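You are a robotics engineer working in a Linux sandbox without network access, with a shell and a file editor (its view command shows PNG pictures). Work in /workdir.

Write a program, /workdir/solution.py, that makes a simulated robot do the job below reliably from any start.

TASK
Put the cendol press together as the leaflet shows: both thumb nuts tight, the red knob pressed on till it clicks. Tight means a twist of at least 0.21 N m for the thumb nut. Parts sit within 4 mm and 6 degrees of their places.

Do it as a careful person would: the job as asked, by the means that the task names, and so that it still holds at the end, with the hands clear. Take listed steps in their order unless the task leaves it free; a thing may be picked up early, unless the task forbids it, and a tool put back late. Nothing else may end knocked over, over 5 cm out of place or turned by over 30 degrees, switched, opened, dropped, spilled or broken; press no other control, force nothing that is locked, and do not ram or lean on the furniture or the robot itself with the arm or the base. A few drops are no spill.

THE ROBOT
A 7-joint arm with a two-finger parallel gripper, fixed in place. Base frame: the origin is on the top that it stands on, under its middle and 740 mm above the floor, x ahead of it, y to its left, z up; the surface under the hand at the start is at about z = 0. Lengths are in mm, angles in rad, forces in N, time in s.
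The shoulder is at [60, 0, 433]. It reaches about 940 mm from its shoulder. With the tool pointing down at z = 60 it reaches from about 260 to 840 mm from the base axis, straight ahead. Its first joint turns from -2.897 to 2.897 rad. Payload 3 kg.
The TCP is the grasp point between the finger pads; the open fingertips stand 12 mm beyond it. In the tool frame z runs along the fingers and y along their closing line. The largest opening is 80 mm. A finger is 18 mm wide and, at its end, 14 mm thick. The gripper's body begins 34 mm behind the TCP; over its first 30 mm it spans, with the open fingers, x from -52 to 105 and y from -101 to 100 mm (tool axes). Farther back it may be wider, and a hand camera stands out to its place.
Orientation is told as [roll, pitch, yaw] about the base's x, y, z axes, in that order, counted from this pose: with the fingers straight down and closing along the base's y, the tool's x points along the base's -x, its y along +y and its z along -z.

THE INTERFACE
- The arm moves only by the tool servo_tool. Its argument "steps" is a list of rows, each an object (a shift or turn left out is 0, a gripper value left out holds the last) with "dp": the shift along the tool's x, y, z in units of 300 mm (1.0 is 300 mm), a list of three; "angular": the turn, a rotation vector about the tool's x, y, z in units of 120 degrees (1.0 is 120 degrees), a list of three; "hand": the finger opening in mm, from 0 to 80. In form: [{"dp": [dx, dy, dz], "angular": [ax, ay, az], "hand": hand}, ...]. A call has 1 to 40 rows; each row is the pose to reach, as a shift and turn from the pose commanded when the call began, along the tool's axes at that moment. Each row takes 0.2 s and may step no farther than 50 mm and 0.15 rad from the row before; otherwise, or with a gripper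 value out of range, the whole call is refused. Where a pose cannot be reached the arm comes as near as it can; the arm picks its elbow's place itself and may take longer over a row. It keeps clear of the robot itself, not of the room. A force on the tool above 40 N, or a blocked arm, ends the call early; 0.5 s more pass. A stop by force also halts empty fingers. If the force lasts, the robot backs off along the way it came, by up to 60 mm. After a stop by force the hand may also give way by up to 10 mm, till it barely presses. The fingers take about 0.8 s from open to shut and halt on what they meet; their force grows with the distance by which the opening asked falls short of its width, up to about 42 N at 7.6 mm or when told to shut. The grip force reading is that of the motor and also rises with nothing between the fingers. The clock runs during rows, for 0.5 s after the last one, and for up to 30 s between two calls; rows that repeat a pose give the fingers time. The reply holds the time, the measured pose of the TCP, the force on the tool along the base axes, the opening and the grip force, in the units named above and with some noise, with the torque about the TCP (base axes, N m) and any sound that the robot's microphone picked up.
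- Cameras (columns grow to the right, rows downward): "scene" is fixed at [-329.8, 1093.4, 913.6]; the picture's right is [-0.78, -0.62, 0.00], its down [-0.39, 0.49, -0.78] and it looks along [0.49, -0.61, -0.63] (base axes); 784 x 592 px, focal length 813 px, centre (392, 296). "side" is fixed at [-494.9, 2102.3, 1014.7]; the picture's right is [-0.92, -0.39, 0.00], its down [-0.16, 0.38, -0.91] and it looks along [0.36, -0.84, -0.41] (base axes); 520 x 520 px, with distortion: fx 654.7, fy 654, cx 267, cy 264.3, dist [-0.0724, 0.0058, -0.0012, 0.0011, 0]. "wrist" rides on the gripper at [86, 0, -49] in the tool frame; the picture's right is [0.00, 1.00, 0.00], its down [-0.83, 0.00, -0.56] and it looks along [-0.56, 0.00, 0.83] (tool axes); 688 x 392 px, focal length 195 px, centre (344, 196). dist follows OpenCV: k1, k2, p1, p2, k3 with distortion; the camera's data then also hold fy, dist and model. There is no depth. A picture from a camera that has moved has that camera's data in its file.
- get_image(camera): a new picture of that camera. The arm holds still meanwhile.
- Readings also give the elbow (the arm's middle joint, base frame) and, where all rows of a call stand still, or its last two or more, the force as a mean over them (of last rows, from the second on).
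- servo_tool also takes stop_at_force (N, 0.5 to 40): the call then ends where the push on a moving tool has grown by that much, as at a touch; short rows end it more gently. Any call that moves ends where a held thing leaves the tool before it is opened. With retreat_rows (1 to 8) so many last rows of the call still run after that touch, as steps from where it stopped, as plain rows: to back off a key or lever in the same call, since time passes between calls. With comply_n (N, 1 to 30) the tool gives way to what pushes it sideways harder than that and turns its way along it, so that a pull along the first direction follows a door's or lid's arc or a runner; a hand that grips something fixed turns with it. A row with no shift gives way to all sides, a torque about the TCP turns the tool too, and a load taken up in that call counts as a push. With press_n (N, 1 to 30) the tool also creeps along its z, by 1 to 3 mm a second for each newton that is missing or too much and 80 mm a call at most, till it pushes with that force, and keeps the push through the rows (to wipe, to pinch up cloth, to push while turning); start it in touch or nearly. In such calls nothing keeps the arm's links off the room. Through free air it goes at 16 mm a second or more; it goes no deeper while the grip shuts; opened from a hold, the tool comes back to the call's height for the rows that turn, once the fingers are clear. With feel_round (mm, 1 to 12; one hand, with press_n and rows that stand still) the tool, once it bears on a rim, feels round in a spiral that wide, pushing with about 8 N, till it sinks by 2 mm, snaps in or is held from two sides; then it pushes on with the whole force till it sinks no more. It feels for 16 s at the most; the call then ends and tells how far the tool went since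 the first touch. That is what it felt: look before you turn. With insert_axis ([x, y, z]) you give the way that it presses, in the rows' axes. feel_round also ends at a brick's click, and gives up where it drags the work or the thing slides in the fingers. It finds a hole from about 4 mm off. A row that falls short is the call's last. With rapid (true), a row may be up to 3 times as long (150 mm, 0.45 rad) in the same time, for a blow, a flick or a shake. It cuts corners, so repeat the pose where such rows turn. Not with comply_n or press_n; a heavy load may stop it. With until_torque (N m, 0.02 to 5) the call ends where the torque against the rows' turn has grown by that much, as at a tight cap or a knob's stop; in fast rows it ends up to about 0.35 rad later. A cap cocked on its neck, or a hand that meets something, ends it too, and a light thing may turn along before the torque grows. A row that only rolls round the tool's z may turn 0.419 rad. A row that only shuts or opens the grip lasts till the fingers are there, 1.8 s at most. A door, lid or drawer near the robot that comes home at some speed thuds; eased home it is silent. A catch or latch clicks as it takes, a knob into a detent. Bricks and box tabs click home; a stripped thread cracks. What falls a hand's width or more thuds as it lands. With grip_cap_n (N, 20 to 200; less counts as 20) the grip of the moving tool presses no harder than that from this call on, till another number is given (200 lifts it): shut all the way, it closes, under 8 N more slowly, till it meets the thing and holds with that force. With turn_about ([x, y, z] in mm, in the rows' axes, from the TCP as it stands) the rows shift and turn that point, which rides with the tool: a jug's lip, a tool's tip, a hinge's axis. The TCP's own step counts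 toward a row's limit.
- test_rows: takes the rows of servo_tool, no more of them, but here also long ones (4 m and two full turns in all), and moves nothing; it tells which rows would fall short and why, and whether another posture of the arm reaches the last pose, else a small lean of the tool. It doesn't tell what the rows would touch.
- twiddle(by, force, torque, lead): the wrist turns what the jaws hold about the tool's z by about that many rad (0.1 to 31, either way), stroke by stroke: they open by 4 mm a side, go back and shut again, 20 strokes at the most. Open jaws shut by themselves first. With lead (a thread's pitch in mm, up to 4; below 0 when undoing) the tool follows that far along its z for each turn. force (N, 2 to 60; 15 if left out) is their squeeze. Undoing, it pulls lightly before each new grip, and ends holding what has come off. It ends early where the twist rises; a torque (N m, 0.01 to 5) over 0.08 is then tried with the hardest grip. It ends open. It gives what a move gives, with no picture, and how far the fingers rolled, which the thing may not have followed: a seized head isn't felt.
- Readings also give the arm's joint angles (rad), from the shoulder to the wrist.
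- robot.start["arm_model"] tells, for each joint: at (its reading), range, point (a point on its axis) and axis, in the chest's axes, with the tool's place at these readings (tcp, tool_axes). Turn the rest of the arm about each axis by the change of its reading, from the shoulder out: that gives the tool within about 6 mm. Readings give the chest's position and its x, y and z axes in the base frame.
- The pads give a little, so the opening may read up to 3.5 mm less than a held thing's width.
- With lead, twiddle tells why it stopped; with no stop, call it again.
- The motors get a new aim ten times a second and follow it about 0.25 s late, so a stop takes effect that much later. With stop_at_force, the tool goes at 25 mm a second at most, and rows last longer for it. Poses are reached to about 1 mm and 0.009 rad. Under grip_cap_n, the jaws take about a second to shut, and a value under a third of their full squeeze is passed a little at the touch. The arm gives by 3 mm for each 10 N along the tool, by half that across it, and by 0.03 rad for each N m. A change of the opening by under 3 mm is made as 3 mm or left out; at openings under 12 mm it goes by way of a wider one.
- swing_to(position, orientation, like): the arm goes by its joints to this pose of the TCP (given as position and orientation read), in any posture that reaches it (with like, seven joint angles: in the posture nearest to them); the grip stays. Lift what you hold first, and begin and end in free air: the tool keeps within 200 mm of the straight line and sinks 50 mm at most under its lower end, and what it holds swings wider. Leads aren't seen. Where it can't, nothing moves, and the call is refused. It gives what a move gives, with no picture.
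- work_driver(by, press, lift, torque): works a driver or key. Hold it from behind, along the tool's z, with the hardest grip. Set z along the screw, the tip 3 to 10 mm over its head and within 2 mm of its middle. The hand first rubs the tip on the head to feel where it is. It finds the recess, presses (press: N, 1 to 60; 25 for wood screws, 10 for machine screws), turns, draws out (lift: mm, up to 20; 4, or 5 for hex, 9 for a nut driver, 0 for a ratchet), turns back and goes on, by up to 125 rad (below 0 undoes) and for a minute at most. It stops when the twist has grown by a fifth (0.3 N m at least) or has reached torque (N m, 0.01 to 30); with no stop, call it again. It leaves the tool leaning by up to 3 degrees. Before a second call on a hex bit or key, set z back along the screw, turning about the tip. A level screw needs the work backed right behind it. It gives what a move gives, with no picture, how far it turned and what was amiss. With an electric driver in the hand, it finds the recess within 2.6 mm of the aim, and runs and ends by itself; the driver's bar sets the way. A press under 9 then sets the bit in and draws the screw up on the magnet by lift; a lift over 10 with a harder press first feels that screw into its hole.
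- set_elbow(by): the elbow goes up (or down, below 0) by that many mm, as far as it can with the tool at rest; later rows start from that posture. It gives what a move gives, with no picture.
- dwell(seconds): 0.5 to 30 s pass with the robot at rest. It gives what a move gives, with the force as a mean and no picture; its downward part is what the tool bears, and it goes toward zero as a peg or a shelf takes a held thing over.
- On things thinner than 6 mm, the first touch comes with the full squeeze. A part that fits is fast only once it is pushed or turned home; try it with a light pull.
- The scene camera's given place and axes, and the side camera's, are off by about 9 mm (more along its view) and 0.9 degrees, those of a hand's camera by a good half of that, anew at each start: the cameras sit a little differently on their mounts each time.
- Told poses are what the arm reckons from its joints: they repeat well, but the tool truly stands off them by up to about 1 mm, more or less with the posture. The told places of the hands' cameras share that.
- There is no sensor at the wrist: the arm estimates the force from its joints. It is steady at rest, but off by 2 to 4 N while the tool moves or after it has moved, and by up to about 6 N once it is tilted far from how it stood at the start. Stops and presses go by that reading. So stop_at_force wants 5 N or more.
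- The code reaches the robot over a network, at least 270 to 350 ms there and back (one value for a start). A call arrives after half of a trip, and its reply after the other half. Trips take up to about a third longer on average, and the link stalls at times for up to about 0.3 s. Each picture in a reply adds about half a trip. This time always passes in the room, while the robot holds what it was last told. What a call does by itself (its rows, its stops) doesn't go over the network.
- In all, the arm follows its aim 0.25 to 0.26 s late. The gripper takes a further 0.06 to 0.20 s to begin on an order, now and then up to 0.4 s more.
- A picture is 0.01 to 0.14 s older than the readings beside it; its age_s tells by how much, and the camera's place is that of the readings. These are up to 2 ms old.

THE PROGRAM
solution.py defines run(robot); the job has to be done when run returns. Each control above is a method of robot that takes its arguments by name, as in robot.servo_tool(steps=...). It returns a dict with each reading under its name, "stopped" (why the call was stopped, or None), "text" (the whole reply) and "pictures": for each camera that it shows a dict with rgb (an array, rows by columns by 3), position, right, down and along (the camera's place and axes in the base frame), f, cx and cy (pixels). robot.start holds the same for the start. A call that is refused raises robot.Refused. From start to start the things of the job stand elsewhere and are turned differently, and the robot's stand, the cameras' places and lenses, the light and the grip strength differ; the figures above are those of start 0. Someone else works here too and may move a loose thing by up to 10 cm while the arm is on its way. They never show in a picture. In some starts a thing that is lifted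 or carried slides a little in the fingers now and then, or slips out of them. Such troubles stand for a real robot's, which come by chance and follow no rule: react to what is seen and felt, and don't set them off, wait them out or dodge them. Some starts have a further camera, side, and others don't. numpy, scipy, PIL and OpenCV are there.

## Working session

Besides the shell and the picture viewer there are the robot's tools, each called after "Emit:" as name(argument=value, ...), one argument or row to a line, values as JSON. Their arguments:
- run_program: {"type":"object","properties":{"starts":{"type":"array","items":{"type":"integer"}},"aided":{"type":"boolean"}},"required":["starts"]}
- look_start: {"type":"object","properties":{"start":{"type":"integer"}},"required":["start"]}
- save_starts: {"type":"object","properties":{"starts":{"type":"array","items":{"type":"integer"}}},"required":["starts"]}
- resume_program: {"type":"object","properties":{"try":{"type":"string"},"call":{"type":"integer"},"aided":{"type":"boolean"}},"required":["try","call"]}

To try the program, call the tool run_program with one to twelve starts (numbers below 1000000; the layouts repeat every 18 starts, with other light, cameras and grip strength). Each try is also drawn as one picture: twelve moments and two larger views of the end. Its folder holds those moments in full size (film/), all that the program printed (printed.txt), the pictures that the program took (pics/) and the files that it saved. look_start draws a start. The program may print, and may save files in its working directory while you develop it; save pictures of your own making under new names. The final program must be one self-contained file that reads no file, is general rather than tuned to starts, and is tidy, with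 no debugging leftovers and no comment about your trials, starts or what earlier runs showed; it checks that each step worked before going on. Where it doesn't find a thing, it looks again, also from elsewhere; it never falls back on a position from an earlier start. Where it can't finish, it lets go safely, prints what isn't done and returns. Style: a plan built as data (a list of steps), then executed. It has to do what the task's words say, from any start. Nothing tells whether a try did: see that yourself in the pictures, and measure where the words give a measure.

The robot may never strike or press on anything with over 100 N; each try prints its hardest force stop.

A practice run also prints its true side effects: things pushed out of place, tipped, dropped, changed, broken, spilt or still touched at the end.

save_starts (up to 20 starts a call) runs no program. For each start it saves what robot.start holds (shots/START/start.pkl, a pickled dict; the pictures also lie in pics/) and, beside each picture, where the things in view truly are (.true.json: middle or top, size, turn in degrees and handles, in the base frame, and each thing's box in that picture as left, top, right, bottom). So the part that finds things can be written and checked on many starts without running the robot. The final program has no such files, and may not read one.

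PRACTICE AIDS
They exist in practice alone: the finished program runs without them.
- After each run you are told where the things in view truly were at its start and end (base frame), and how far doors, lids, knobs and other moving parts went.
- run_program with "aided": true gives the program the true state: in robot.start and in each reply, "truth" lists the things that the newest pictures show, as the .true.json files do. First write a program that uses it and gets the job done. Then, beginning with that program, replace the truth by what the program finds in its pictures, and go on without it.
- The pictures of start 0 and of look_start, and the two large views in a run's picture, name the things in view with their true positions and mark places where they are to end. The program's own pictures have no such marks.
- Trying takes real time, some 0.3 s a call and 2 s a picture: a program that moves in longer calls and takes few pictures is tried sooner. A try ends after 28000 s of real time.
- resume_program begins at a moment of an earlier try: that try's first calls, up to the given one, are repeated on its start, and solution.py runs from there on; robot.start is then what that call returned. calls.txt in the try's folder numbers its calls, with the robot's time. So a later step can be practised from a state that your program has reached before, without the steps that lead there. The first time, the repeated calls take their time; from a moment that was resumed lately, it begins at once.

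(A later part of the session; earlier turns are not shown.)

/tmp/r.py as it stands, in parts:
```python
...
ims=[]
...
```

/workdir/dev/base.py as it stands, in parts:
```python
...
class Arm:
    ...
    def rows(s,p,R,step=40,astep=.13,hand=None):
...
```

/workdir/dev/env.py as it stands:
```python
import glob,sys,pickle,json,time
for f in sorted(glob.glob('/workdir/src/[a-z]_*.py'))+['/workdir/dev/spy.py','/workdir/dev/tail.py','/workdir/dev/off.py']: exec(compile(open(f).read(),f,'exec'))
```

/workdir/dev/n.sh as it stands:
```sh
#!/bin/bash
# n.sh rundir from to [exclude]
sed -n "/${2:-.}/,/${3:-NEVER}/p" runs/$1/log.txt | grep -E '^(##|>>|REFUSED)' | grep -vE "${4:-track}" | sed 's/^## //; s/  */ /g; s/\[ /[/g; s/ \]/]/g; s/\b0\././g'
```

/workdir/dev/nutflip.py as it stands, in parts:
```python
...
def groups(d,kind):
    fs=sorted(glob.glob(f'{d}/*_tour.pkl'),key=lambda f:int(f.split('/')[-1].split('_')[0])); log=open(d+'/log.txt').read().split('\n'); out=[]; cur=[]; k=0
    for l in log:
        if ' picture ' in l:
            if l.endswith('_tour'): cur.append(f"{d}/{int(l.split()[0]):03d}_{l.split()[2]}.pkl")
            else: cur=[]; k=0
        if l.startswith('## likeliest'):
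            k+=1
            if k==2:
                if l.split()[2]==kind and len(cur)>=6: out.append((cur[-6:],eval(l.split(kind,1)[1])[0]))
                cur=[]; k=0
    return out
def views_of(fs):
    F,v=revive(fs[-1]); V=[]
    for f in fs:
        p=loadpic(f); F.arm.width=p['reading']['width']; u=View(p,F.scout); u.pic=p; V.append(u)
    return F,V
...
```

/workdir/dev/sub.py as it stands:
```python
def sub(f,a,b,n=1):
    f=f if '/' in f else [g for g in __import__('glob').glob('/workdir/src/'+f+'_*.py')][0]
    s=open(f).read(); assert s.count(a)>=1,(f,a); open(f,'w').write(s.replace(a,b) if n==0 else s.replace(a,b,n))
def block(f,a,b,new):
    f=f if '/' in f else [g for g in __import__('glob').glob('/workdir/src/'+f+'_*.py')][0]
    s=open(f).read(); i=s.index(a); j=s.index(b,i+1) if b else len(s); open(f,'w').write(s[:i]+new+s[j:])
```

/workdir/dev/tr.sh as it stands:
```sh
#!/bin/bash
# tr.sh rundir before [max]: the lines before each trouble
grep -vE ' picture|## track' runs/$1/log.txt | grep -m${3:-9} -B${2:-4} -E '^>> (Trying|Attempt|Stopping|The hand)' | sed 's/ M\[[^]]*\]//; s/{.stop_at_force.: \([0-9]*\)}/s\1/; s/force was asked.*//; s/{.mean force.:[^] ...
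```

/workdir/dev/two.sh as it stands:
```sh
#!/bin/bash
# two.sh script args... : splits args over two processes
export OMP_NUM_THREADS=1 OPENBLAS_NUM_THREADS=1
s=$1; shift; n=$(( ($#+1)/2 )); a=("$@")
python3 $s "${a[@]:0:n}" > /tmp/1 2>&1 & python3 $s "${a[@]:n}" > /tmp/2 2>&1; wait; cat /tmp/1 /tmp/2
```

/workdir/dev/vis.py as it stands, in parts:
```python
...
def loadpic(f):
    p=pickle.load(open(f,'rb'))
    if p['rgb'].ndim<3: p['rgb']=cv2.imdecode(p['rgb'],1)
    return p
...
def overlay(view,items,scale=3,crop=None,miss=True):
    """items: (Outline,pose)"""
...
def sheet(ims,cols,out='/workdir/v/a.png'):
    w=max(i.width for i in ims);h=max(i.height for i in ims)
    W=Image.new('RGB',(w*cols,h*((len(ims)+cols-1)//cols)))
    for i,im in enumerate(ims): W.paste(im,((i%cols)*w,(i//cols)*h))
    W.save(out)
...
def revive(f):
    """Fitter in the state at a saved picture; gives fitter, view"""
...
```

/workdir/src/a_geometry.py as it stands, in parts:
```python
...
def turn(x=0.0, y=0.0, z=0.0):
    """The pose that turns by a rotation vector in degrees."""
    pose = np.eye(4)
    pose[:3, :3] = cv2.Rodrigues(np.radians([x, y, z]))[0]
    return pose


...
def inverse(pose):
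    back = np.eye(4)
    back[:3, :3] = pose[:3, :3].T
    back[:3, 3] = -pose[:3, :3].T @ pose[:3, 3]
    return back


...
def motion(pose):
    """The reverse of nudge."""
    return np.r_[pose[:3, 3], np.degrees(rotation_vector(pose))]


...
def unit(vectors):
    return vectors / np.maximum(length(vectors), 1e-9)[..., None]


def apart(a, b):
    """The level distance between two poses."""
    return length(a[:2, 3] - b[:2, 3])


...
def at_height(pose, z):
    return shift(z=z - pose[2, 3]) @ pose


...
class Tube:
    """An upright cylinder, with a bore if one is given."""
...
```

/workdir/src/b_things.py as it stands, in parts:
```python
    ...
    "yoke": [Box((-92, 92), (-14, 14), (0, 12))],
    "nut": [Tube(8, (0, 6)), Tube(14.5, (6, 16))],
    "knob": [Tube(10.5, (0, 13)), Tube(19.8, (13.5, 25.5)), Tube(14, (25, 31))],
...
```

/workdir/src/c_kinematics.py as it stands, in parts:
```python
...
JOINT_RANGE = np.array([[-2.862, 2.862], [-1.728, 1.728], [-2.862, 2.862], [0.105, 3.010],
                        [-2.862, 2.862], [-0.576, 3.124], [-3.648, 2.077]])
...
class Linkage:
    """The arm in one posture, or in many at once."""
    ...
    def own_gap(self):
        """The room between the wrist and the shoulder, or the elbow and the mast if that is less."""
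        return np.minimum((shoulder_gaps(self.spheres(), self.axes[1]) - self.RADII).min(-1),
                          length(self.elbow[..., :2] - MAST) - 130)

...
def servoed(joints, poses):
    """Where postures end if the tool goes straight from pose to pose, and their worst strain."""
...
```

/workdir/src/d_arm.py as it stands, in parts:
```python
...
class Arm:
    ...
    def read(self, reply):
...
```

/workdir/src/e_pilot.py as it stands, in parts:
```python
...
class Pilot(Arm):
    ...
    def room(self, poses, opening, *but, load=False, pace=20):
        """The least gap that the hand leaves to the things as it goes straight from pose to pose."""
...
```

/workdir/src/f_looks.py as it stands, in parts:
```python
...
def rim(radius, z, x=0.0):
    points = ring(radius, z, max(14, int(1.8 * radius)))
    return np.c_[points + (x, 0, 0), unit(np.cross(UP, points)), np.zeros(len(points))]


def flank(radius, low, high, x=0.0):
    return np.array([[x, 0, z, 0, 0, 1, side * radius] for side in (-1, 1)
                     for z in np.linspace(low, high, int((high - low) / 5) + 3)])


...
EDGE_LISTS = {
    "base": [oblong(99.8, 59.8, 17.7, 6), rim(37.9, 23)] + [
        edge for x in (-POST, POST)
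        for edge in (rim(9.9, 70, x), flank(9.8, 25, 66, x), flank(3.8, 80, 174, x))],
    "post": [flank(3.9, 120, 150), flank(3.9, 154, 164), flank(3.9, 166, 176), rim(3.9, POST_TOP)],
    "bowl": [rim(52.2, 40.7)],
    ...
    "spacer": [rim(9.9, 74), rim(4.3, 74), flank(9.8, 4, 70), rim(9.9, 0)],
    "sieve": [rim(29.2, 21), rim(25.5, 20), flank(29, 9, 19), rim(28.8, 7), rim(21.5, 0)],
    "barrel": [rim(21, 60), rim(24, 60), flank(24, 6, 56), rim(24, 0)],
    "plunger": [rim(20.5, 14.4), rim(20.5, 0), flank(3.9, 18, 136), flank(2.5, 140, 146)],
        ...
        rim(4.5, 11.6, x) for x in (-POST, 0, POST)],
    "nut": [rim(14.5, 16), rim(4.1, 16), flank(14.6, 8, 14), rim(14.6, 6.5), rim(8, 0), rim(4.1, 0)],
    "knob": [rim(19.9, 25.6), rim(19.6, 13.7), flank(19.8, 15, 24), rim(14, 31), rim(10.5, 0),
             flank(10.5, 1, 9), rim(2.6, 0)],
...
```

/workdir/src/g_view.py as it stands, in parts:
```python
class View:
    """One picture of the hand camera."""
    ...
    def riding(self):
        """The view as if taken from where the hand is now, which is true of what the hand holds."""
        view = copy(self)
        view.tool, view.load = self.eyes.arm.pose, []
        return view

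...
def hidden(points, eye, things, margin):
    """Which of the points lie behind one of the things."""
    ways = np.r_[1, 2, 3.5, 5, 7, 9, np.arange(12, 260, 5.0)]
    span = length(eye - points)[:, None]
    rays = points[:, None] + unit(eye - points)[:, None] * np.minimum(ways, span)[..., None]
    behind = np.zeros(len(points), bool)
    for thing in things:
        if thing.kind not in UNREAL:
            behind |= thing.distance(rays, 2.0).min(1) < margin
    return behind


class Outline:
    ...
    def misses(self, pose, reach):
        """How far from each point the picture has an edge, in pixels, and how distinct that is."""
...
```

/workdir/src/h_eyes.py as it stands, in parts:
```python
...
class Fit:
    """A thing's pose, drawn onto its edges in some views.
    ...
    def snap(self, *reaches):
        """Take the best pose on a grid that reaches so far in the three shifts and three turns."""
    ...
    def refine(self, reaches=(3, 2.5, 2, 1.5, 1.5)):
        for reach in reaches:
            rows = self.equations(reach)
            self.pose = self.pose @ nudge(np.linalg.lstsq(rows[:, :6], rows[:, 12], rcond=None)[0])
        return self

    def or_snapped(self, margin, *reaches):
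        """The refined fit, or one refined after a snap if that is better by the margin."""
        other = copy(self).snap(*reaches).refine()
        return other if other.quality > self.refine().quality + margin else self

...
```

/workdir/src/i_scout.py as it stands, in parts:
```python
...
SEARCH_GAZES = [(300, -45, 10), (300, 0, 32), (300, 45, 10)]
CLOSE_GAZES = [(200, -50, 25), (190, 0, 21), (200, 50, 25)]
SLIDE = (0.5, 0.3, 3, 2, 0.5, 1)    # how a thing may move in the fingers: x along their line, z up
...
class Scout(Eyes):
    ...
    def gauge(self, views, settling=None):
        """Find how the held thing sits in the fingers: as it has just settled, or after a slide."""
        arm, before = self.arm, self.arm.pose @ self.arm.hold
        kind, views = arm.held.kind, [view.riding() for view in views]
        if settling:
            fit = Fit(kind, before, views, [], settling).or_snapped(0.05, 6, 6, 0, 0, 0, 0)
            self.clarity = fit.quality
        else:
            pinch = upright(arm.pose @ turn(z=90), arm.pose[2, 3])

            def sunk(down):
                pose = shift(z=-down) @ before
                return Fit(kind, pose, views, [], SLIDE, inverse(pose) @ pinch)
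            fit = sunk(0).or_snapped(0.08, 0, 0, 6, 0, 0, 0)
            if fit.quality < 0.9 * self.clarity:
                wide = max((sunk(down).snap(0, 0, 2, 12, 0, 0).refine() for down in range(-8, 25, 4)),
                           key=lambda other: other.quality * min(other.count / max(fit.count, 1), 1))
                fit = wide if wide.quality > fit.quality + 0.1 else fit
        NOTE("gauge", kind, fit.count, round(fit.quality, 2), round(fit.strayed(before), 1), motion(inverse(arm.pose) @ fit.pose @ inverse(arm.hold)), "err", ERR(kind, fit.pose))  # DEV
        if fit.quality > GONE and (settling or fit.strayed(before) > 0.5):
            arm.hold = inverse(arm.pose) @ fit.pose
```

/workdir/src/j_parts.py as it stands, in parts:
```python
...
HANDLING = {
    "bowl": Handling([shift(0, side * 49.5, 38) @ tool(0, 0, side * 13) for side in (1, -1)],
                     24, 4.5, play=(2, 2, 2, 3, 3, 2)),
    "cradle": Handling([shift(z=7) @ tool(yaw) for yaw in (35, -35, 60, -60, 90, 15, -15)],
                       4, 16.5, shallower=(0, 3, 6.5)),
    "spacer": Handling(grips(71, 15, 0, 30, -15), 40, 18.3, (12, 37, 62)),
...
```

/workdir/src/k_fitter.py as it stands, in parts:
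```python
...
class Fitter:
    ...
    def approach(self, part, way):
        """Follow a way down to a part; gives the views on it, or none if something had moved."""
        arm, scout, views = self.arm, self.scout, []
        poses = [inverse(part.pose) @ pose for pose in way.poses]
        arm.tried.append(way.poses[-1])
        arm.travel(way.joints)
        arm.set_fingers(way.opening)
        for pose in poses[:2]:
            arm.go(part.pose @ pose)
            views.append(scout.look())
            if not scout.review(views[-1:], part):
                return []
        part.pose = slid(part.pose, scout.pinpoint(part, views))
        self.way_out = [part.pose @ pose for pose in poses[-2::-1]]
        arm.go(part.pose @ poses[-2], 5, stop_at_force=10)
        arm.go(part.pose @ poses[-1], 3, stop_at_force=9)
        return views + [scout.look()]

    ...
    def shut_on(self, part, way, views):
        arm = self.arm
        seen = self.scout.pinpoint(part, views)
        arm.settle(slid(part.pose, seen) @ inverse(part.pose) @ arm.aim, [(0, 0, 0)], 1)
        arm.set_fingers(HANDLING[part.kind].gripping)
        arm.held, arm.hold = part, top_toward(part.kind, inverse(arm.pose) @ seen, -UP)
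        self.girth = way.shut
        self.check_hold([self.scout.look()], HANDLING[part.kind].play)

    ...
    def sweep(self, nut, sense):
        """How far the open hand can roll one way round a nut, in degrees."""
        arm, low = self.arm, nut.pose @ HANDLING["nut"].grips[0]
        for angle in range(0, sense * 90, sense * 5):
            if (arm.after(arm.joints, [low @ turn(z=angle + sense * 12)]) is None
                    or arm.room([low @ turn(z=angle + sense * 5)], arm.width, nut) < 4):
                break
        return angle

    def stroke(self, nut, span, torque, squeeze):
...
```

View /workdir/v/a.png

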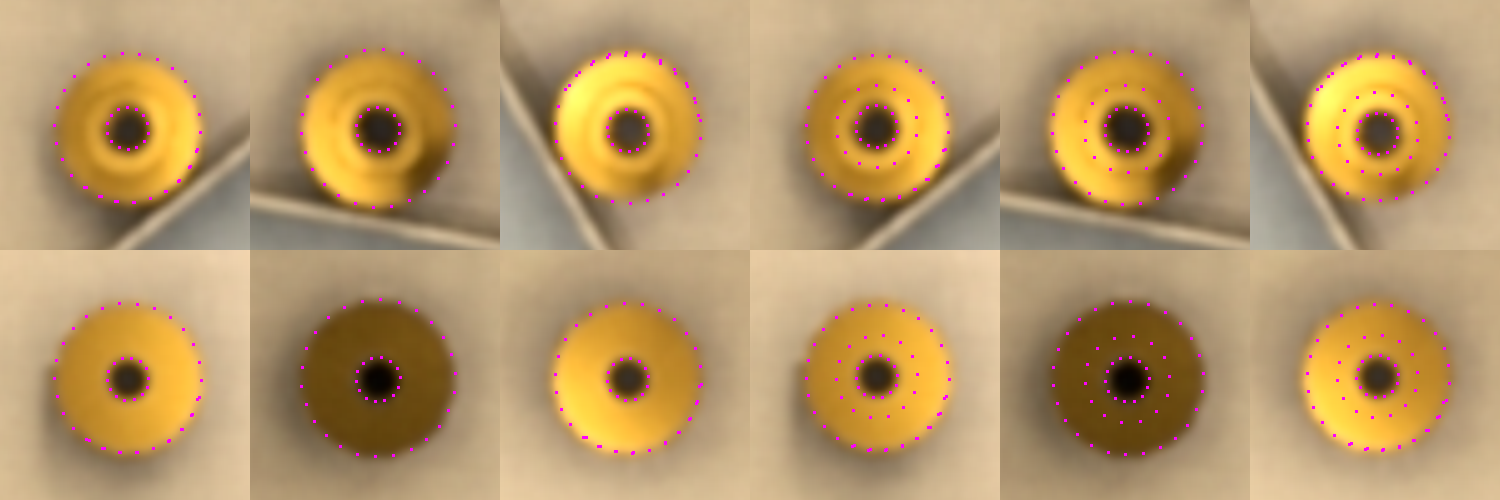

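```bash
cd /workdir && cat > dev/qstat.py <<'EOF'
import sys,glob,collections,numpy as np
Q=collections.defaultdict(list)
for d in sys.argv[1:]:
    prev=''; pp=[]
    for l in open(d+'/log.txt'):
        w=l.split()
        if ' picture ' in l: tag=w[2]
        if l.startswith('## gauge'): Q[w[2],'settle' if tag.endswith(('_grip','shut_on')) else 'held'].append((float(w[4]),d[-11:]))
        if l.startswith('## inspect'): Q[w[2],'inspect'].append((float(w[4]),d[-11:]))
        if l.startswith('## pinpoint') and tag.endswith(('approach','_grip')): Q[w[2],'pin'].append((float(w[4]),d[-11:]))
for k in sorted({k for k,_ in Q}):
    print(k,*[f"| {w} {np.round(np.percentile([q for q,_ in Q[k,w]],(0,10,50)),2)}" for w in('pin','settle','held','inspect') if Q[k,w]])
EOF
python3 dev/qstat.py runs/049* runs/050* runs/053_start15; grep 'inspect nut' runs/053_start16/log.txt;  c(){ sed 's/np.float64//; s/\.0\b//g; s/likeliest/L/; s/pinpoint/pp/; s/(0, 0, 0)/o/' | cut -c1-${1:-110}; }; dev/n.sh 053_start15 'SLIP cradle' 'Attempt 2' 'track' | c | head -26;  W=170 dev/tr.sh 053_start15 9 20 | grep -B9 -A12 'Attempt 2 at the nut' | c 150
```

```text
barrel | pin [0.58 0.61 0.74] | settle [0.51 0.55 0.65] | held [0.62 0.66 0.74] | inspect [0.61 0.67 0.76]
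bowl | pin [0.82 0.84 0.92] | settle [0.56 0.73 0.87] | held [0.44 0.67 0.79] | inspect [0.91 0.94 0.97]
cradle | pin [0.52 0.7  0.8 ] | settle [0.51 0.57 0.65] | held [0.49 0.58 0.66] | inspect [0.79 0.79 0.8 ]
knob | pin [0.6  0.61 0.64] | settle [0.51 0.53 0.56] | held [0.47 0.51 0.57] | inspect [0.58 0.6  0.64]
lid | pin [0.56 0.63 0.8 ] | settle [0.53 0.6  0.64] | held [0.57 0.63 0.72] | inspect [0.67 0.68 0.73]
nut | pin [0.66 0.72 0.8 ] | settle [0.55 0.57 0.64] | held [0.5  0.54 0.67] | inspect [0.71 0.72 0.81]
plunger | pin [0.79 0.82 0.86] | settle [0.75 0.76 0.87] | held [0.65 0.72 0.83] | inspect [0.43 0.5  0.62]
sieve | pin [0.69 0.71 0.76] | settle [0.62 0.63 0.66] | held [0.48 0.51 0.64] | inspect [0.66 0.67 0.74]
spacer | pin [0.75 0.82 0.87] | settle [0.61 0.76 0.84] | held [0.72 0.83 0.87] | inspect [0.75 0.79 0.9 ]
yoke | pin [0.53 0.68 0.8 ] | settle [0.6  0.71 0.81] | held [0.48 0.73 0.85] | inspect [0.38 0.65 0.82]
## inspect nut 123 0.46 [-0.66 -0.15  0.87] 0.1 err [ 0.4 -0.1  0.9]
## inspect nut 122 0.81 [-0.18 -0.05  1.15] 0.5 err [0.3 1.1 1.2]
SLIP cradle 62
>> Attempt 1 at the cradle: test slip.
MOVED cradle [126. -249. 23.] [115. -252. 26.] tilt 11
MOVED yoke [74. -197. 25.] [71. -191. 25.] tilt 0
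L cradle [((.91), 11, [116, -252, 26])]
L cradle [((.86), 11, [116, -252, 26])]
L yoke [((.79), 6, [71, -191, 25])]
L yoke [((.81), 2, [71, -191, 25])]
pp cradle 324 .8 [.04 -.1 -.42 .03 -.05 -.25] err [.6 1. 12.9 .2]
pp cradle 452 .69 [.15 .09 -.03 .01 -.01 -.05] err [.8 1.1 13.3 .1]
gauge cradle 121 .67 1.8 [-.83 -.02 -.02 -.41 .26 -.43] err [-.2 .4 13.1 .5]
MOVED cradle [135. -257. 178.] [135. -260. 23.] tilt 0
L cradle [((.9), 0, [136, -260, 24])]
L cradle [((.84), 0, [136, -260, 24])]
pp cradle 293 .86 [-.07 -.23 . -. -. -.02] err [1.1 -.1 . .4]
pp cradle 367 .79 [-.04 .03 .26 -. -. .04] err [1. -.1 .3 .5]
gauge cradle 70 .6 16.8 [-3.96 -.24 -.11 -.34 -.06 .03] err [-2.2 -3.5 .4 .4]
gauge cradle 68 .55 .2 [.03 .03 -.01 .06 .03 -.] err [-2.6 -2.1 17.2 -.2]
gauge cradle 136 .64 .6 [.12 .1 -.03 .14 .02 -.04] err [1. 3.1 .5 .6]
pp base 49 .82 [-.13 . .13 -. -. -.07] err [.4 . .1 -.4]
pp post 0  [. . . . . .] err [-.1 .3 .]
pp post 65 .62 [-.33 .26 -.03 -. -. -.] err [.4 -.4 -.]
gauge cradle 67 .67 .3 [-.07 -.02 -.01 .05 .02 .01] err [1.1 2.9 .6 .7]
pp post 0  [. . . . . .] err [-.1 .3 .]
pp post 65 .62 [-.33 .26 -.03 -. -. -.] err [.4 -.4 -.]
gauge cradle 67 .66 .3 [-.01 .01 .01 -.02 .09 .01] err [1.9 2.5 .5 .5]
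pp post 60 .61 [-.18 .14 -.28 -. -. -.] err [-.2 .2 -.3]
1117 t2143.6 servo1 s13 p[307,-167.7,198.8] o[.007,,1.004] F[.4,.5,-.2] w28.1/41.5 q[-1.57,-.28,1.21,2.98,.79,.37,-2.13] 
1118 t2144.6 servo1 p[307,-167.7,198.8] o[.007,,1.004] F[.5,.5,-.2] w28.1/41 q[-1.57,-.28,1.21,2.98,.79,.37,-2.13] 
1119 t2145.6 servo1 p[307.2,-167.5,197.7] o[.007,,1.004] F[-.2,-.3,-.2] w28.1/41.2 q[-1.57,-.27,1.22,2.98,.79,.36,-2.13] 
1120 t2148.4 servo9 s13 p[306.6,-166.7,189.2] o[.007,-.002,1.004] F[-1,1.7,2.7] w28.1/40.7 q[-1.64,-.2,1.27,2.99,.74,.3,-2.1] stopped in row 9: the fo
gauge nut 44 .71 .6 [-.01 .05 .22 .07 .53 .] err [-. .3 .6]
gate nut post o -5.4 [-1. 1.7 2.7]
1122 t2149.8 servo1 p[306.6,-166.7,189.2] o[.007,-.002,1.004] F[-1,1.6,2.7] w28.1/40.9 q[-1.64,-.2,1.27,2.99,.74,.3,-2.1] }
1123 t2151.2 servo1 p[306.7,-166.8,189.2] o[.007,-.002,1.004] F[1.1,-.2,2.2] w41/ q[-1.64,-.2,1.27,2.99,.74,.3,-2.1] }
>> Attempt 2 at the nut: the hand has no room to turn the nut.
--
1136 t2174.6 servo3 p[307.2,-167.6,253.8] o[.124,.098,.312] F[1.4,1.3,2.7] w44.2/ q[-1.46,-.53,1.01,2.9,.64,.83,-1.36] 
pp nut 122 .84 [.87 1. .24 -. . -.] err [.5 .4 .2]
1138 t2178.2 servo11 s10 p[306.2,-166.5,204] o[,.002,.309] F[.1,-1,2.1] w44.2/ q[-1.48,-.3,1.13,3,.78,.38,-1.42] 
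1139 t2180.2 servo6 s9 p[306.2,-166.7,189.5] o[,.002,.307] F[.1,-.5,1.6] w44.2/ q[-1.61,-.19,1.23,3,.72,.28,-1.38] 
pp nut 191 .76 [.11 -.05 .03 . . .] err [.6 .5 .]
1141 t2182 servo1 p[306.3,-166.8,189.6] o[,.002,.309] F[.4,-1.1,1.4] w28.1/41.2 q[-1.61,-.2,1.23,2.99,.72,.28,-1.39] }
gauge nut 44 .6 1 [-.09 .2 -.34 -.11 -.12 -.] err [.6 .7 .3]
1143 t2183.5 servo1 p[306.3,-166.8,189.6] o[,.002,.309] F[.5,-1.2,1.3] w28.1/40.7 q[-1.61,-.2,1.23,2.99,.72,.28,-1.39] 
1144 t2184.7 servo1 p[306.3,-166.7,189.5] o[,.002,.309] F[.1,-.5,1.4] w41/ q[-1.61,-.19,1.23,2.99,.72,.28,-1.39] }
>> Attempt 3 at the nut: the hand has no room to turn the nut.
--
```

```bash
cd /workdir && grep -B2 'gauge cradle 70 0.6 16.8' runs/053_start15/log.txt | cut -c1-150; cat dev/gaugetest.py; cat > /tmp/t.py <<'EOF'
exec(open('/workdir/dev/vis.py').read())
fs=sorted(glob.glob('/workdir/runs/053_start15/*cradle_shut_on.pkl')); print(fs)
F,v=revive(fs[2]); a=F.arm; v=v.riding(); before=a.pose@a.hold
f1=Fit('cradle',before,[v],[],HANDLING['cradle'].play).refine(); f2=Fit('cradle',before,[v],[],HANDLING['cradle'].play).snap(6,6,0,0,0,0).refine()
print(f1.quality,f2.quality,motion(inverse(a.pose)@f1.pose)[:3],motion(inverse(a.pose)@f2.pose)[:3],a.hold[:3,3])
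sheet([overlay(v,[(f.outlines[0],f.pose)],2).crop((0,200,1376,784)) for f in (f1,f2)],1)
EOF
python3 /tmp/t.py
```

```text
206 t397.8 servo1 {'grip_cap_n': 200} p[136.1,-260.5,26.1] o[0.002,0.004,-2.105] F[0.0,0.4,7.7] M[0.51,-0.16,0.02] w17.8/0.0 q[-1.29,0.72,-0.0,2.86,-0
207 picture cradle_shut_on
## gauge cradle 70 0.6 16.8 [-3.96 -0.24 -0.11 -0.34 -0.06  0.03] err [-2.2 -3.5  0.4  0.4]
# replays the gauges of runs; prints the worst errors against the truth (centre, mm)
exec(open('/workdir/dev/vis.py').read())
for d in sys.argv[1:]:
    fs=sorted(glob.glob(f'/workdir/runs/{d}/*.pkl'),key=lambda f:int(f.split('/')[-1].split('_')[0])); hold=None; out={}; pend=[]
    for f in fs:
        p=pickle.load(open(f,'rb'))
        if p.get('held') is None: hold=None; continue
        if 'tour' in f: continue
        F,v=revive(f); a=F.arm; k=a.held.kind; pend.append(v)
        if 'side_views' in f and len(pend)<2: continue
        for w in pend: w.eyes=F.scout
        if hold is None: F.scout.gauge(pend,HANDLING[k].play); cl=F.scout.clarity; key=v.tag[:7]
        else: a.hold=hold; F.scout.clarity=cl; F.scout.gauge(pend); cl=F.scout.clarity
        hold=a.hold; pend=[]
        c=apply(v.tool@hold,(0,0,height(k)/2)); T=[t for t in p['truth'] if NAMES.get(t['name'],t['name'])==k]
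        if T: t=min(T,key=lambda t:length(t['centre']-c)); out.setdefault(key,[]).append((length(t['centre']-c),abs(lean(v.tool@hold)-t['tilt'])))
    print(d,*[f'{k} {np.max(e,0)[0]:.1f}/{np.max(e,0)[1]:.0f}' for k,e in out.items() if np.max(e)>2],flush=True)
['/workdir/runs/053_start15/125_cradle_shut_on.pkl', '/workdir/runs/053_start15/173_cradle_shut_on.pkl', '/workdir/runs/053_start15/207_cradle_shut_on.pkl', '/workdir/runs/053_start15/327_cradle_shut_on.pkl']
0.5275141306992555 0.6015670007987138 [-0.07  0.47  6.95] [-3.73 -0.47  6.73] [ 0.23 -0.27  6.84]
```

View /workdir/v/a.png

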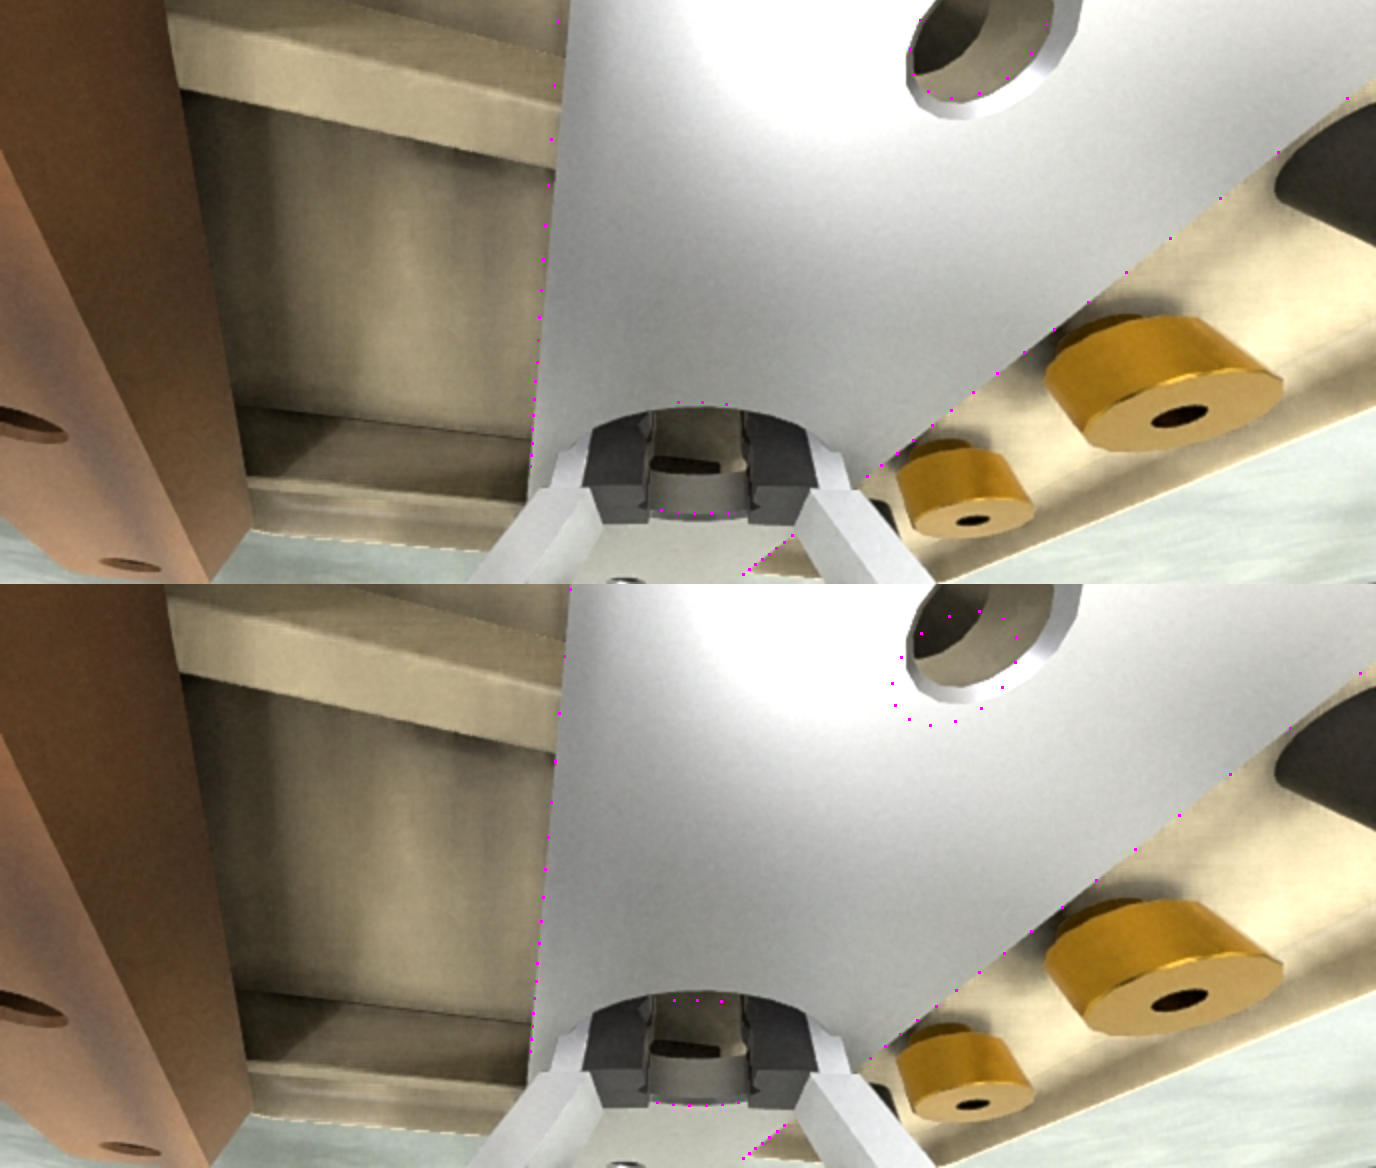

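```bash
cd /workdir && R="044_start1 044_start3 044_start5 044_start9 050_start4 050_start8 050_start10 050_start12 050_start13 050_start14 053_start15 053_start16"; dev/two.sh dev/gaugetest.py $R | cut -c5-200; cat > /tmp/e.py <<'EOF'
exec(open('/workdir/dev/sub.py').read())
sub('i','or_snapped(0.05, 6, 6, 0, 0, 0, 0)','or_snapped(0.05, *np.multiply(settling, (3, 3, 3, 0, 0, 0)))')
sub('j','4, 16.5, shallower','4, 16.5, play=(0.6, 0.6, 0.5, 0.7, 0.7, 1.5), shallower')
sub('i','CLOSE_GAZES = [(200, -50, 25), (190, 0, 21), (200, 50, 25)]','CLOSE_GAZES = [(200, -65, -10), (190, 0, 48), (200, 65, -10)]')
block('k','''        for angle in range(0, sense * 90, sense * 5):''','''        return angle''','''        for angle in range(0, sense * 90, sense * 5):
            joints = servoed(arm.joints[None], [arm.pose, low @ turn(z=angle + sense * 12)])[0][0]
            if (not JOINT_RANGE[6, 0] < joints[6] < JOINT_RANGE[6, 1] or Linkage(joints).own_gap() < 4
                    or arm.room([low @ turn(z=angle + sense * 5)], arm.width, nut) < 4):
                break
''')
EOF
python3 /tmp/e.py; echo; dev/two.sh dev/gaugetest.py $R | cut -c5-200
```

```text
start1
start3 044_bow 3.3/1 546_nut 55.5/0 572_nut 3.3/1
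start5 638_nut 56.2/0
start9 241_bar 2.2/1 314_lid 1.9/4 623_nut 2.6/1
start4 237_sie 1.2/3
start8 042_bow 2.4/1
start10
start12 730_kno 2.2/1
start13 042_bow 2.1/1
start14
start15 074_bow 3.6/1 207_cra 4.0/1 502_spa 2.0/179 538_spa 0.9/180
start16 042_bow 32.3/0 283_spa 0.4/180 330_spa 1.4/180 662_plu 2.1/1 736_lid 2.1/0 766_lid 2.1/2 959_nut 10.7/180 1008_nu 7.2/179 1116_nu 7.6/180 1229_nu 6.8/180

start1
start3 546_nut 55.5/0 572_nut 5.0/1 728_nut 3.1/1
start5 638_nut 56.2/0 660_nut 2.4/1
start9 314_lid 1.8/4 623_nut 2.6/1
start4 237_sie 1.2/3 421_lid 2.2/2 562_nut 2.4/1 724_nut 3.8/2
start8 042_bow 2.1/1 720_nut 3.5/2
start10
start12 479_nut 2.7/2 604_nut 2.1/1 730_kno 2.2/1
start13 042_bow 2.1/1 474_nut 2.9/2 594_nut 3.3/0
start14 428_nut 3.1/1
start15 502_spa 1.5/179 538_spa 0.9/180
start16 042_bow 32.3/0 283_spa 0.4/180 330_spa 1.4/180 662_plu 2.4/1 736_lid 2.6/0 959_nut 9.8/180 1008_nu 5.8/180 1116_nu 7.8/180 1229_nu 6.6/180 1388_nu 2.4/1
```

```bash
cd /workdir && sed -i 's/(3, 3, 3, 0, 0, 0)/(3, 3, 0, 0, 0, 0)/' src/i_scout.py && cat > dev/edgeres.py <<'EOF'
# per edge: radial and vertical correction, from the views before a grip
exec(open('/workdir/dev/vis.py').read())
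kind=sys.argv[1]; sizes=np.cumsum([0]+[len(e) for e in EDGE_LISTS[kind]]); rows=[[] for _ in EDGE_LISTS[kind]]; ims=[]
for d in sorted(glob.glob('/workdir/runs/050*')+glob.glob('/workdir/runs/044*')):
    for f in sorted(glob.glob(f'{d}/*_{kind}_shut_on.pkl')+glob.glob(f'{d}/*_{kind}_grip.pkl'))[:1]:
        n=int(f.split('/')[-1].split('_')[0]); fs=[g for g in sorted(glob.glob(f'{d}/*_{kind}_approach.pkl')) if n-12<int(g.split('/')[-1].split('_')[0])<n]
        if not fs: continue
        F,v=revive(fs[-1]); V=[]
        for g in fs:
            p=loadpic(g); F.arm.width=p['reading']['width']; V.append(View(p,F.scout))
        part=min((t for t in F.arm.things if t.kind==kind),key=lambda t:apart(t.pose,F.arm.pose))
        fit=Fit(kind,at_height(part.pose,4),V,[],(5,5,.01,.01,.01,.01)).refine(); o=fit.outlines[-1]
        miss,dist=o.misses(fit.pose,3); rad=unit(o.points*(1,1,0))
        for i in range(len(rows)):
            m=(o.index>=sizes[i])&(o.index<sizes[i+1]); rows[i].append(np.c_[(o.by_thing[:,:3]*rad).sum(1),o.by_thing[:,2],miss,dist][m])
        ims.append(overlay(V[-1],[(o,fit.pose)],4,(100,90) if kind=='nut' else (150,120)))
for i,r in enumerate(rows):
    r=np.vstack(r)
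    if len(r)<5: continue
    w=r[:,3]; x=least_squares(lambda x:np.r_[(r[:,:2]@x-r[:,2])*w,x*1],[0,0],loss='cauchy',f_scale=.5).x
    print(i,EDGE_LISTS[kind][i][0,[0,2,6]],len(r),'dist',w.mean().round(2),'dr,dz',x,'rms',np.sqrt(np.median((r[:,:2]@x-r[:,2])**2)).round(2))
sheet(ims[-6:] if kind=='nut' else ims[-2:],3)
EOF
python3 dev/edgeres.py nut
```

```text
0 [14.39 16.    0.  ] 338 dist 0.82 dr,dz [0.01 0.25] rms 0.55
1 [ 4. 16.  0.] 182 dist 0.85 dr,dz [-0.17  0.42] rms 0.41
2 [  0.    8.  -14.6] 104 dist 0.83 dr,dz [0.11 0.  ] rms 0.67
3 [14.49  6.5   0.  ] 174 dist 0.83 dr,dz [ 0.15 -0.9 ] rms 0.42
4 [7.8 0.  0. ] 67 dist 0.76 dr,dz [3.27 2.67] rms 0.53
```

View /workdir/v/a.png

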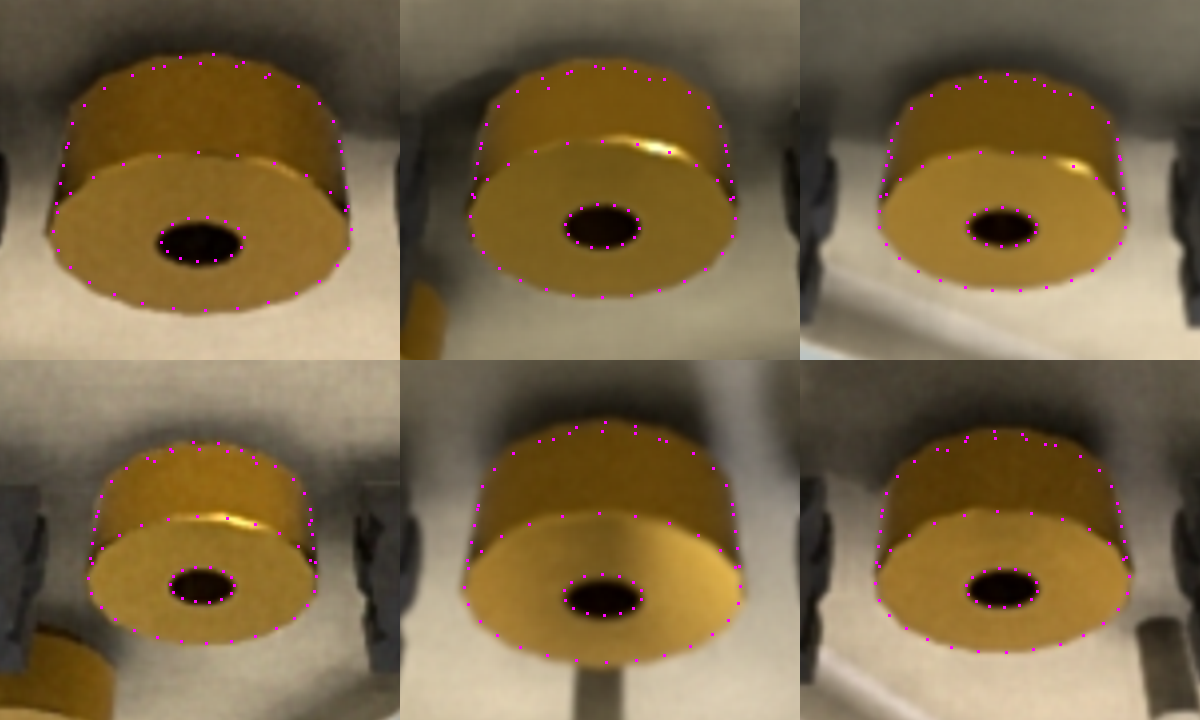

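```bash
cd /workdir && cat > /tmp/e.py <<'EOF'
exec(open('/workdir/dev/sub.py').read())
sub('f','[rim(14.5, 16), rim(4.1, 16), flank(14.6, 8, 14), rim(14.6, 6.5), rim(8, 0), rim(4.1, 0)]','[rim(14.6, 16), rim(4, 16), flank(14.8, 7, 14), rim(14.8, 5.3), rim(8, 0), rim(4, 0)]')
sub('b','[Tube(8, (0, 6)), Tube(14.5, (6, 16))]','[Tube(8, (0, 6)), Tube(14.8, (4.8, 16))]')
EOF
python3 /tmp/e.py; for k in nut lid sieve barrel spacer knob; do echo $k; python3 dev/edgeres.py $k; done
```

```text
nut
0 [14.49 16.    0.  ] 338 dist 0.82 dr,dz [-0.07  0.14] rms 0.51
1 [ 3.9 16.   0. ] 182 dist 0.85 dr,dz [-0.02  0.26] rms 0.36
2 [  0.    7.  -14.8] 104 dist 0.82 dr,dz [-0.01  0.  ] rms 0.53
3 [14.69  5.3   0.  ] 170 dist 0.83 dr,dz [-0.09 -0.01] rms 0.35
4 [7.8 0.  0. ] 24 dist 0.83 dr,dz [ 0.25 -0.14] rms 0.47
lid
0 [26.74 16.    0.  ] 624 dist 0.93 dr,dz [-0.08 -0.18] rms 0.55
1 [ 4.19 16.    0.  ] 182 dist 1.0 dr,dz [0.06 0.59] rms 0.23
2 [4.19 0.   0.  ] 85 dist 0.64 dr,dz [0.66 0.13] rms 0.41
3 [26.84  6.3   0.  ] 154 dist 0.89 dr,dz [-0.06  3.07] rms 0.41
5 [  0.    8.  -26.8] 8 dist 0.88 dr,dz [0.11 0.  ] rms 0.14
sieve
0 [29.15 21.    0.  ] 657 dist 0.99 dr,dz [-0.06  0.28] rms 0.44
1 [25.44 20.    0.  ] 307 dist 0.97 dr,dz [-0.67  0.29] rms 0.62
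2 [  0.   9. -29.] 127 dist 0.98 dr,dz [-0.16  0.  ] rms 0.51
3 [28.75  7.    0.  ] 275 dist 0.96 dr,dz [0.15 0.08] rms 0.35
4 [21.43  0.    0.  ] 70 dist 0.92 dr,dz [7.54 7.22] rms 0.36
barrel
0 [20.92 60.    0.  ] 468 dist 0.99 dr,dz [-0.09 -0.08] rms 0.55
1 [23.94 60.    0.  ] 543 dist 0.97 dr,dz [0.18 0.14] rms 0.54
2 [  0.   6. -24.] 338 dist 0.78 dr,dz [0.24 0.  ] rms 0.32
3 [23.94  0.    0.  ] 253 dist 0.62 dr,dz [0.17 0.91] rms 0.33
spacer
0 [ 9.73 74.    0.  ] 238 dist 0.84 dr,dz [ 0.04 -0.04] rms 0.26
1 [ 4.19 74.    0.  ] 196 dist 0.93 dr,dz [ 0.16 -0.47] rms 0.25
2 [ 0.   4.  -9.8] 448 dist 0.99 dr,dz [-0.09  0.  ] rms 0.2
3 [9.73 0.   0.  ] 124 dist 0.99 dr,dz [-0.3   0.06] rms 0.2
knob
0 [19.82 25.6   0.  ] 407 dist 0.97 dr,dz [0.05 0.41] rms 0.34
1 [19.52 13.7   0.  ] 187 dist 1.0 dr,dz [0.33 0.25] rms 0.22
2 [  0.   15.  -19.8] 96 dist 1.0 dr,dz [0.07 0.  ] rms 0.35
3 [13.89 31.    0.  ] 300 dist 0.43 dr,dz [ 0.6  -0.64] rms 1.12
4 [10.34  0.    0.  ] 34 dist 0.82 dr,dz [ 0.45 -0.09] rms 0.5
```

```bash
cd /workdir && python3 dev/edgeres.py lid >/dev/null; cp v/a.png v/b.png; python3 dev/edgeres.py sieve >/dev/null; python3 -c "
from PIL import Image
a=Image.open('v/a.png');b=Image.open('v/b.png');W=Image.new('RGB',(1200,960));W.paste(b,(0,0));W.paste(a,(0,480));W.resize((1000,800)).save('v/a.png')"
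```

```text
(no output)
```

View /workdir/v/a.png

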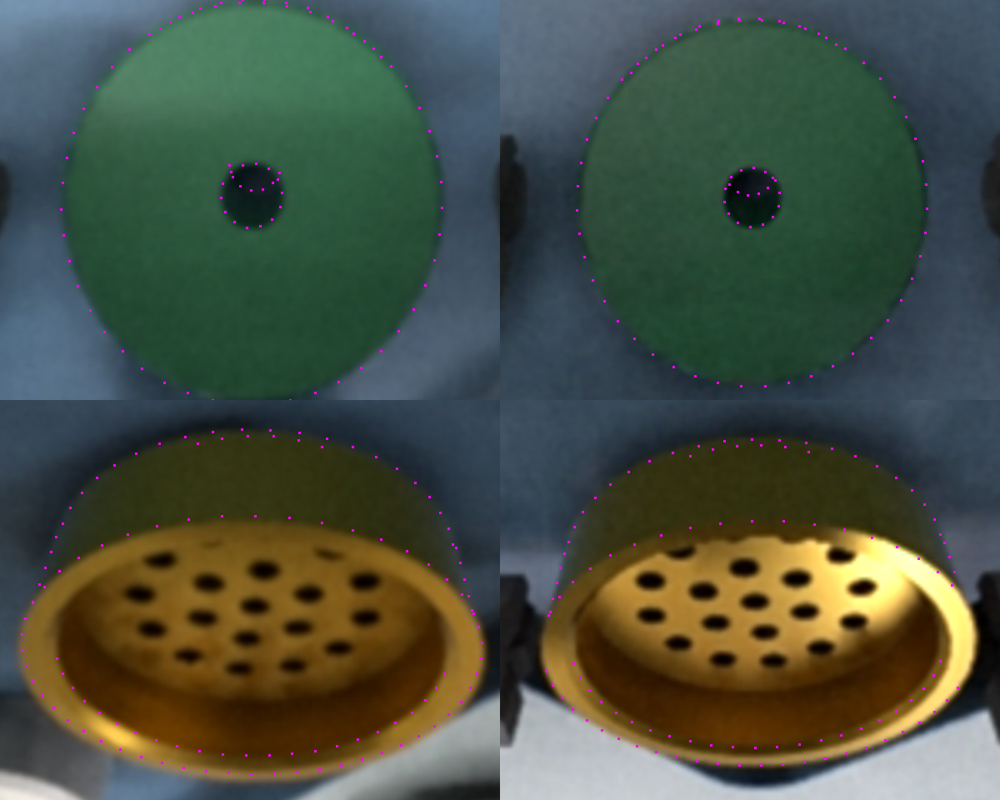

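```bash
cd /workdir && cat > /tmp/e.py <<'EOF'
exec(open('/workdir/dev/sub.py').read())
sub('g','np.r_[1, 2, 3.5, 5, 7, 9, np.arange(12, 260, 5.0)]','np.r_[1:14:1, 14:22:2, 22:260:5]')
sub('f','rim(25.5, 20)','rim(24.7, 19.9)')
sub('f','rim(19.6, 13.7)','rim(19.8, 13.7)')
sub('f','rim(24, 60), flank(24, 6, 56), rim(24, 0)','rim(24.1, 60), flank(24.2, 6, 56), rim(24.1, 0.6)')
EOF
python3 /tmp/e.py; python3 dev/edgeres.py sieve;  R="044_start1 044_start3 044_start5 044_start9 050_start4 050_start8 050_start10 050_start12 050_start13 050_start14 053_start15 053_start16"; dev/two.sh dev/gaugetest.py $R | cut -c5-200; cat > /tmp/t.py <<'EOF'
exec(open('/workdir/dev/nutflip.py').read())
g=groups('/workdir/runs/053_start17','spacer'); F,V=views_of(g[1][0]); Image.fromarray(V[4].pic['rgb']).save('/workdir/v/a.png')
EOF
python3 /tmp/t.py
```

```text
0 [29.15 21.    0.  ] 657 dist 0.99 dr,dz [-0.04  0.22] rms 0.44
1 [24.64 19.9   0.  ] 477 dist 0.96 dr,dz [0.34 0.08] rms 0.53
2 [  0.   9. -29.] 127 dist 0.98 dr,dz [-0.1  0. ] rms 0.41
3 [28.75  7.    0.  ] 274 dist 0.96 dr,dz [ 0.16 -0.02] rms 0.29
4 [21.43  0.    0.  ] 16 dist 1.0 dr,dz [ 0.6  -0.09] rms 0.32
start1
start3 044_bow 3.3/1 546_nut 56.4/0 572_nut 3.2/1
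start5 638_nut 56.8/0
start9 314_lid 1.9/4
start4
start8 042_bow 2.4/1
start10
start12
start13 042_bow 2.1/1
start14
start15 074_bow 3.6/1 502_spa 2.0/179 538_spa 0.9/180
start16 042_bow 32.3/0 283_spa 0.4/180 330_spa 1.4/180 662_plu 2.1/1 736_lid 2.1/0 766_lid 2.1/2 959_nut 4.2/180 1008_nu 4.1/180 1116_nu 6.6/180 1229_nu 5.8/180
```

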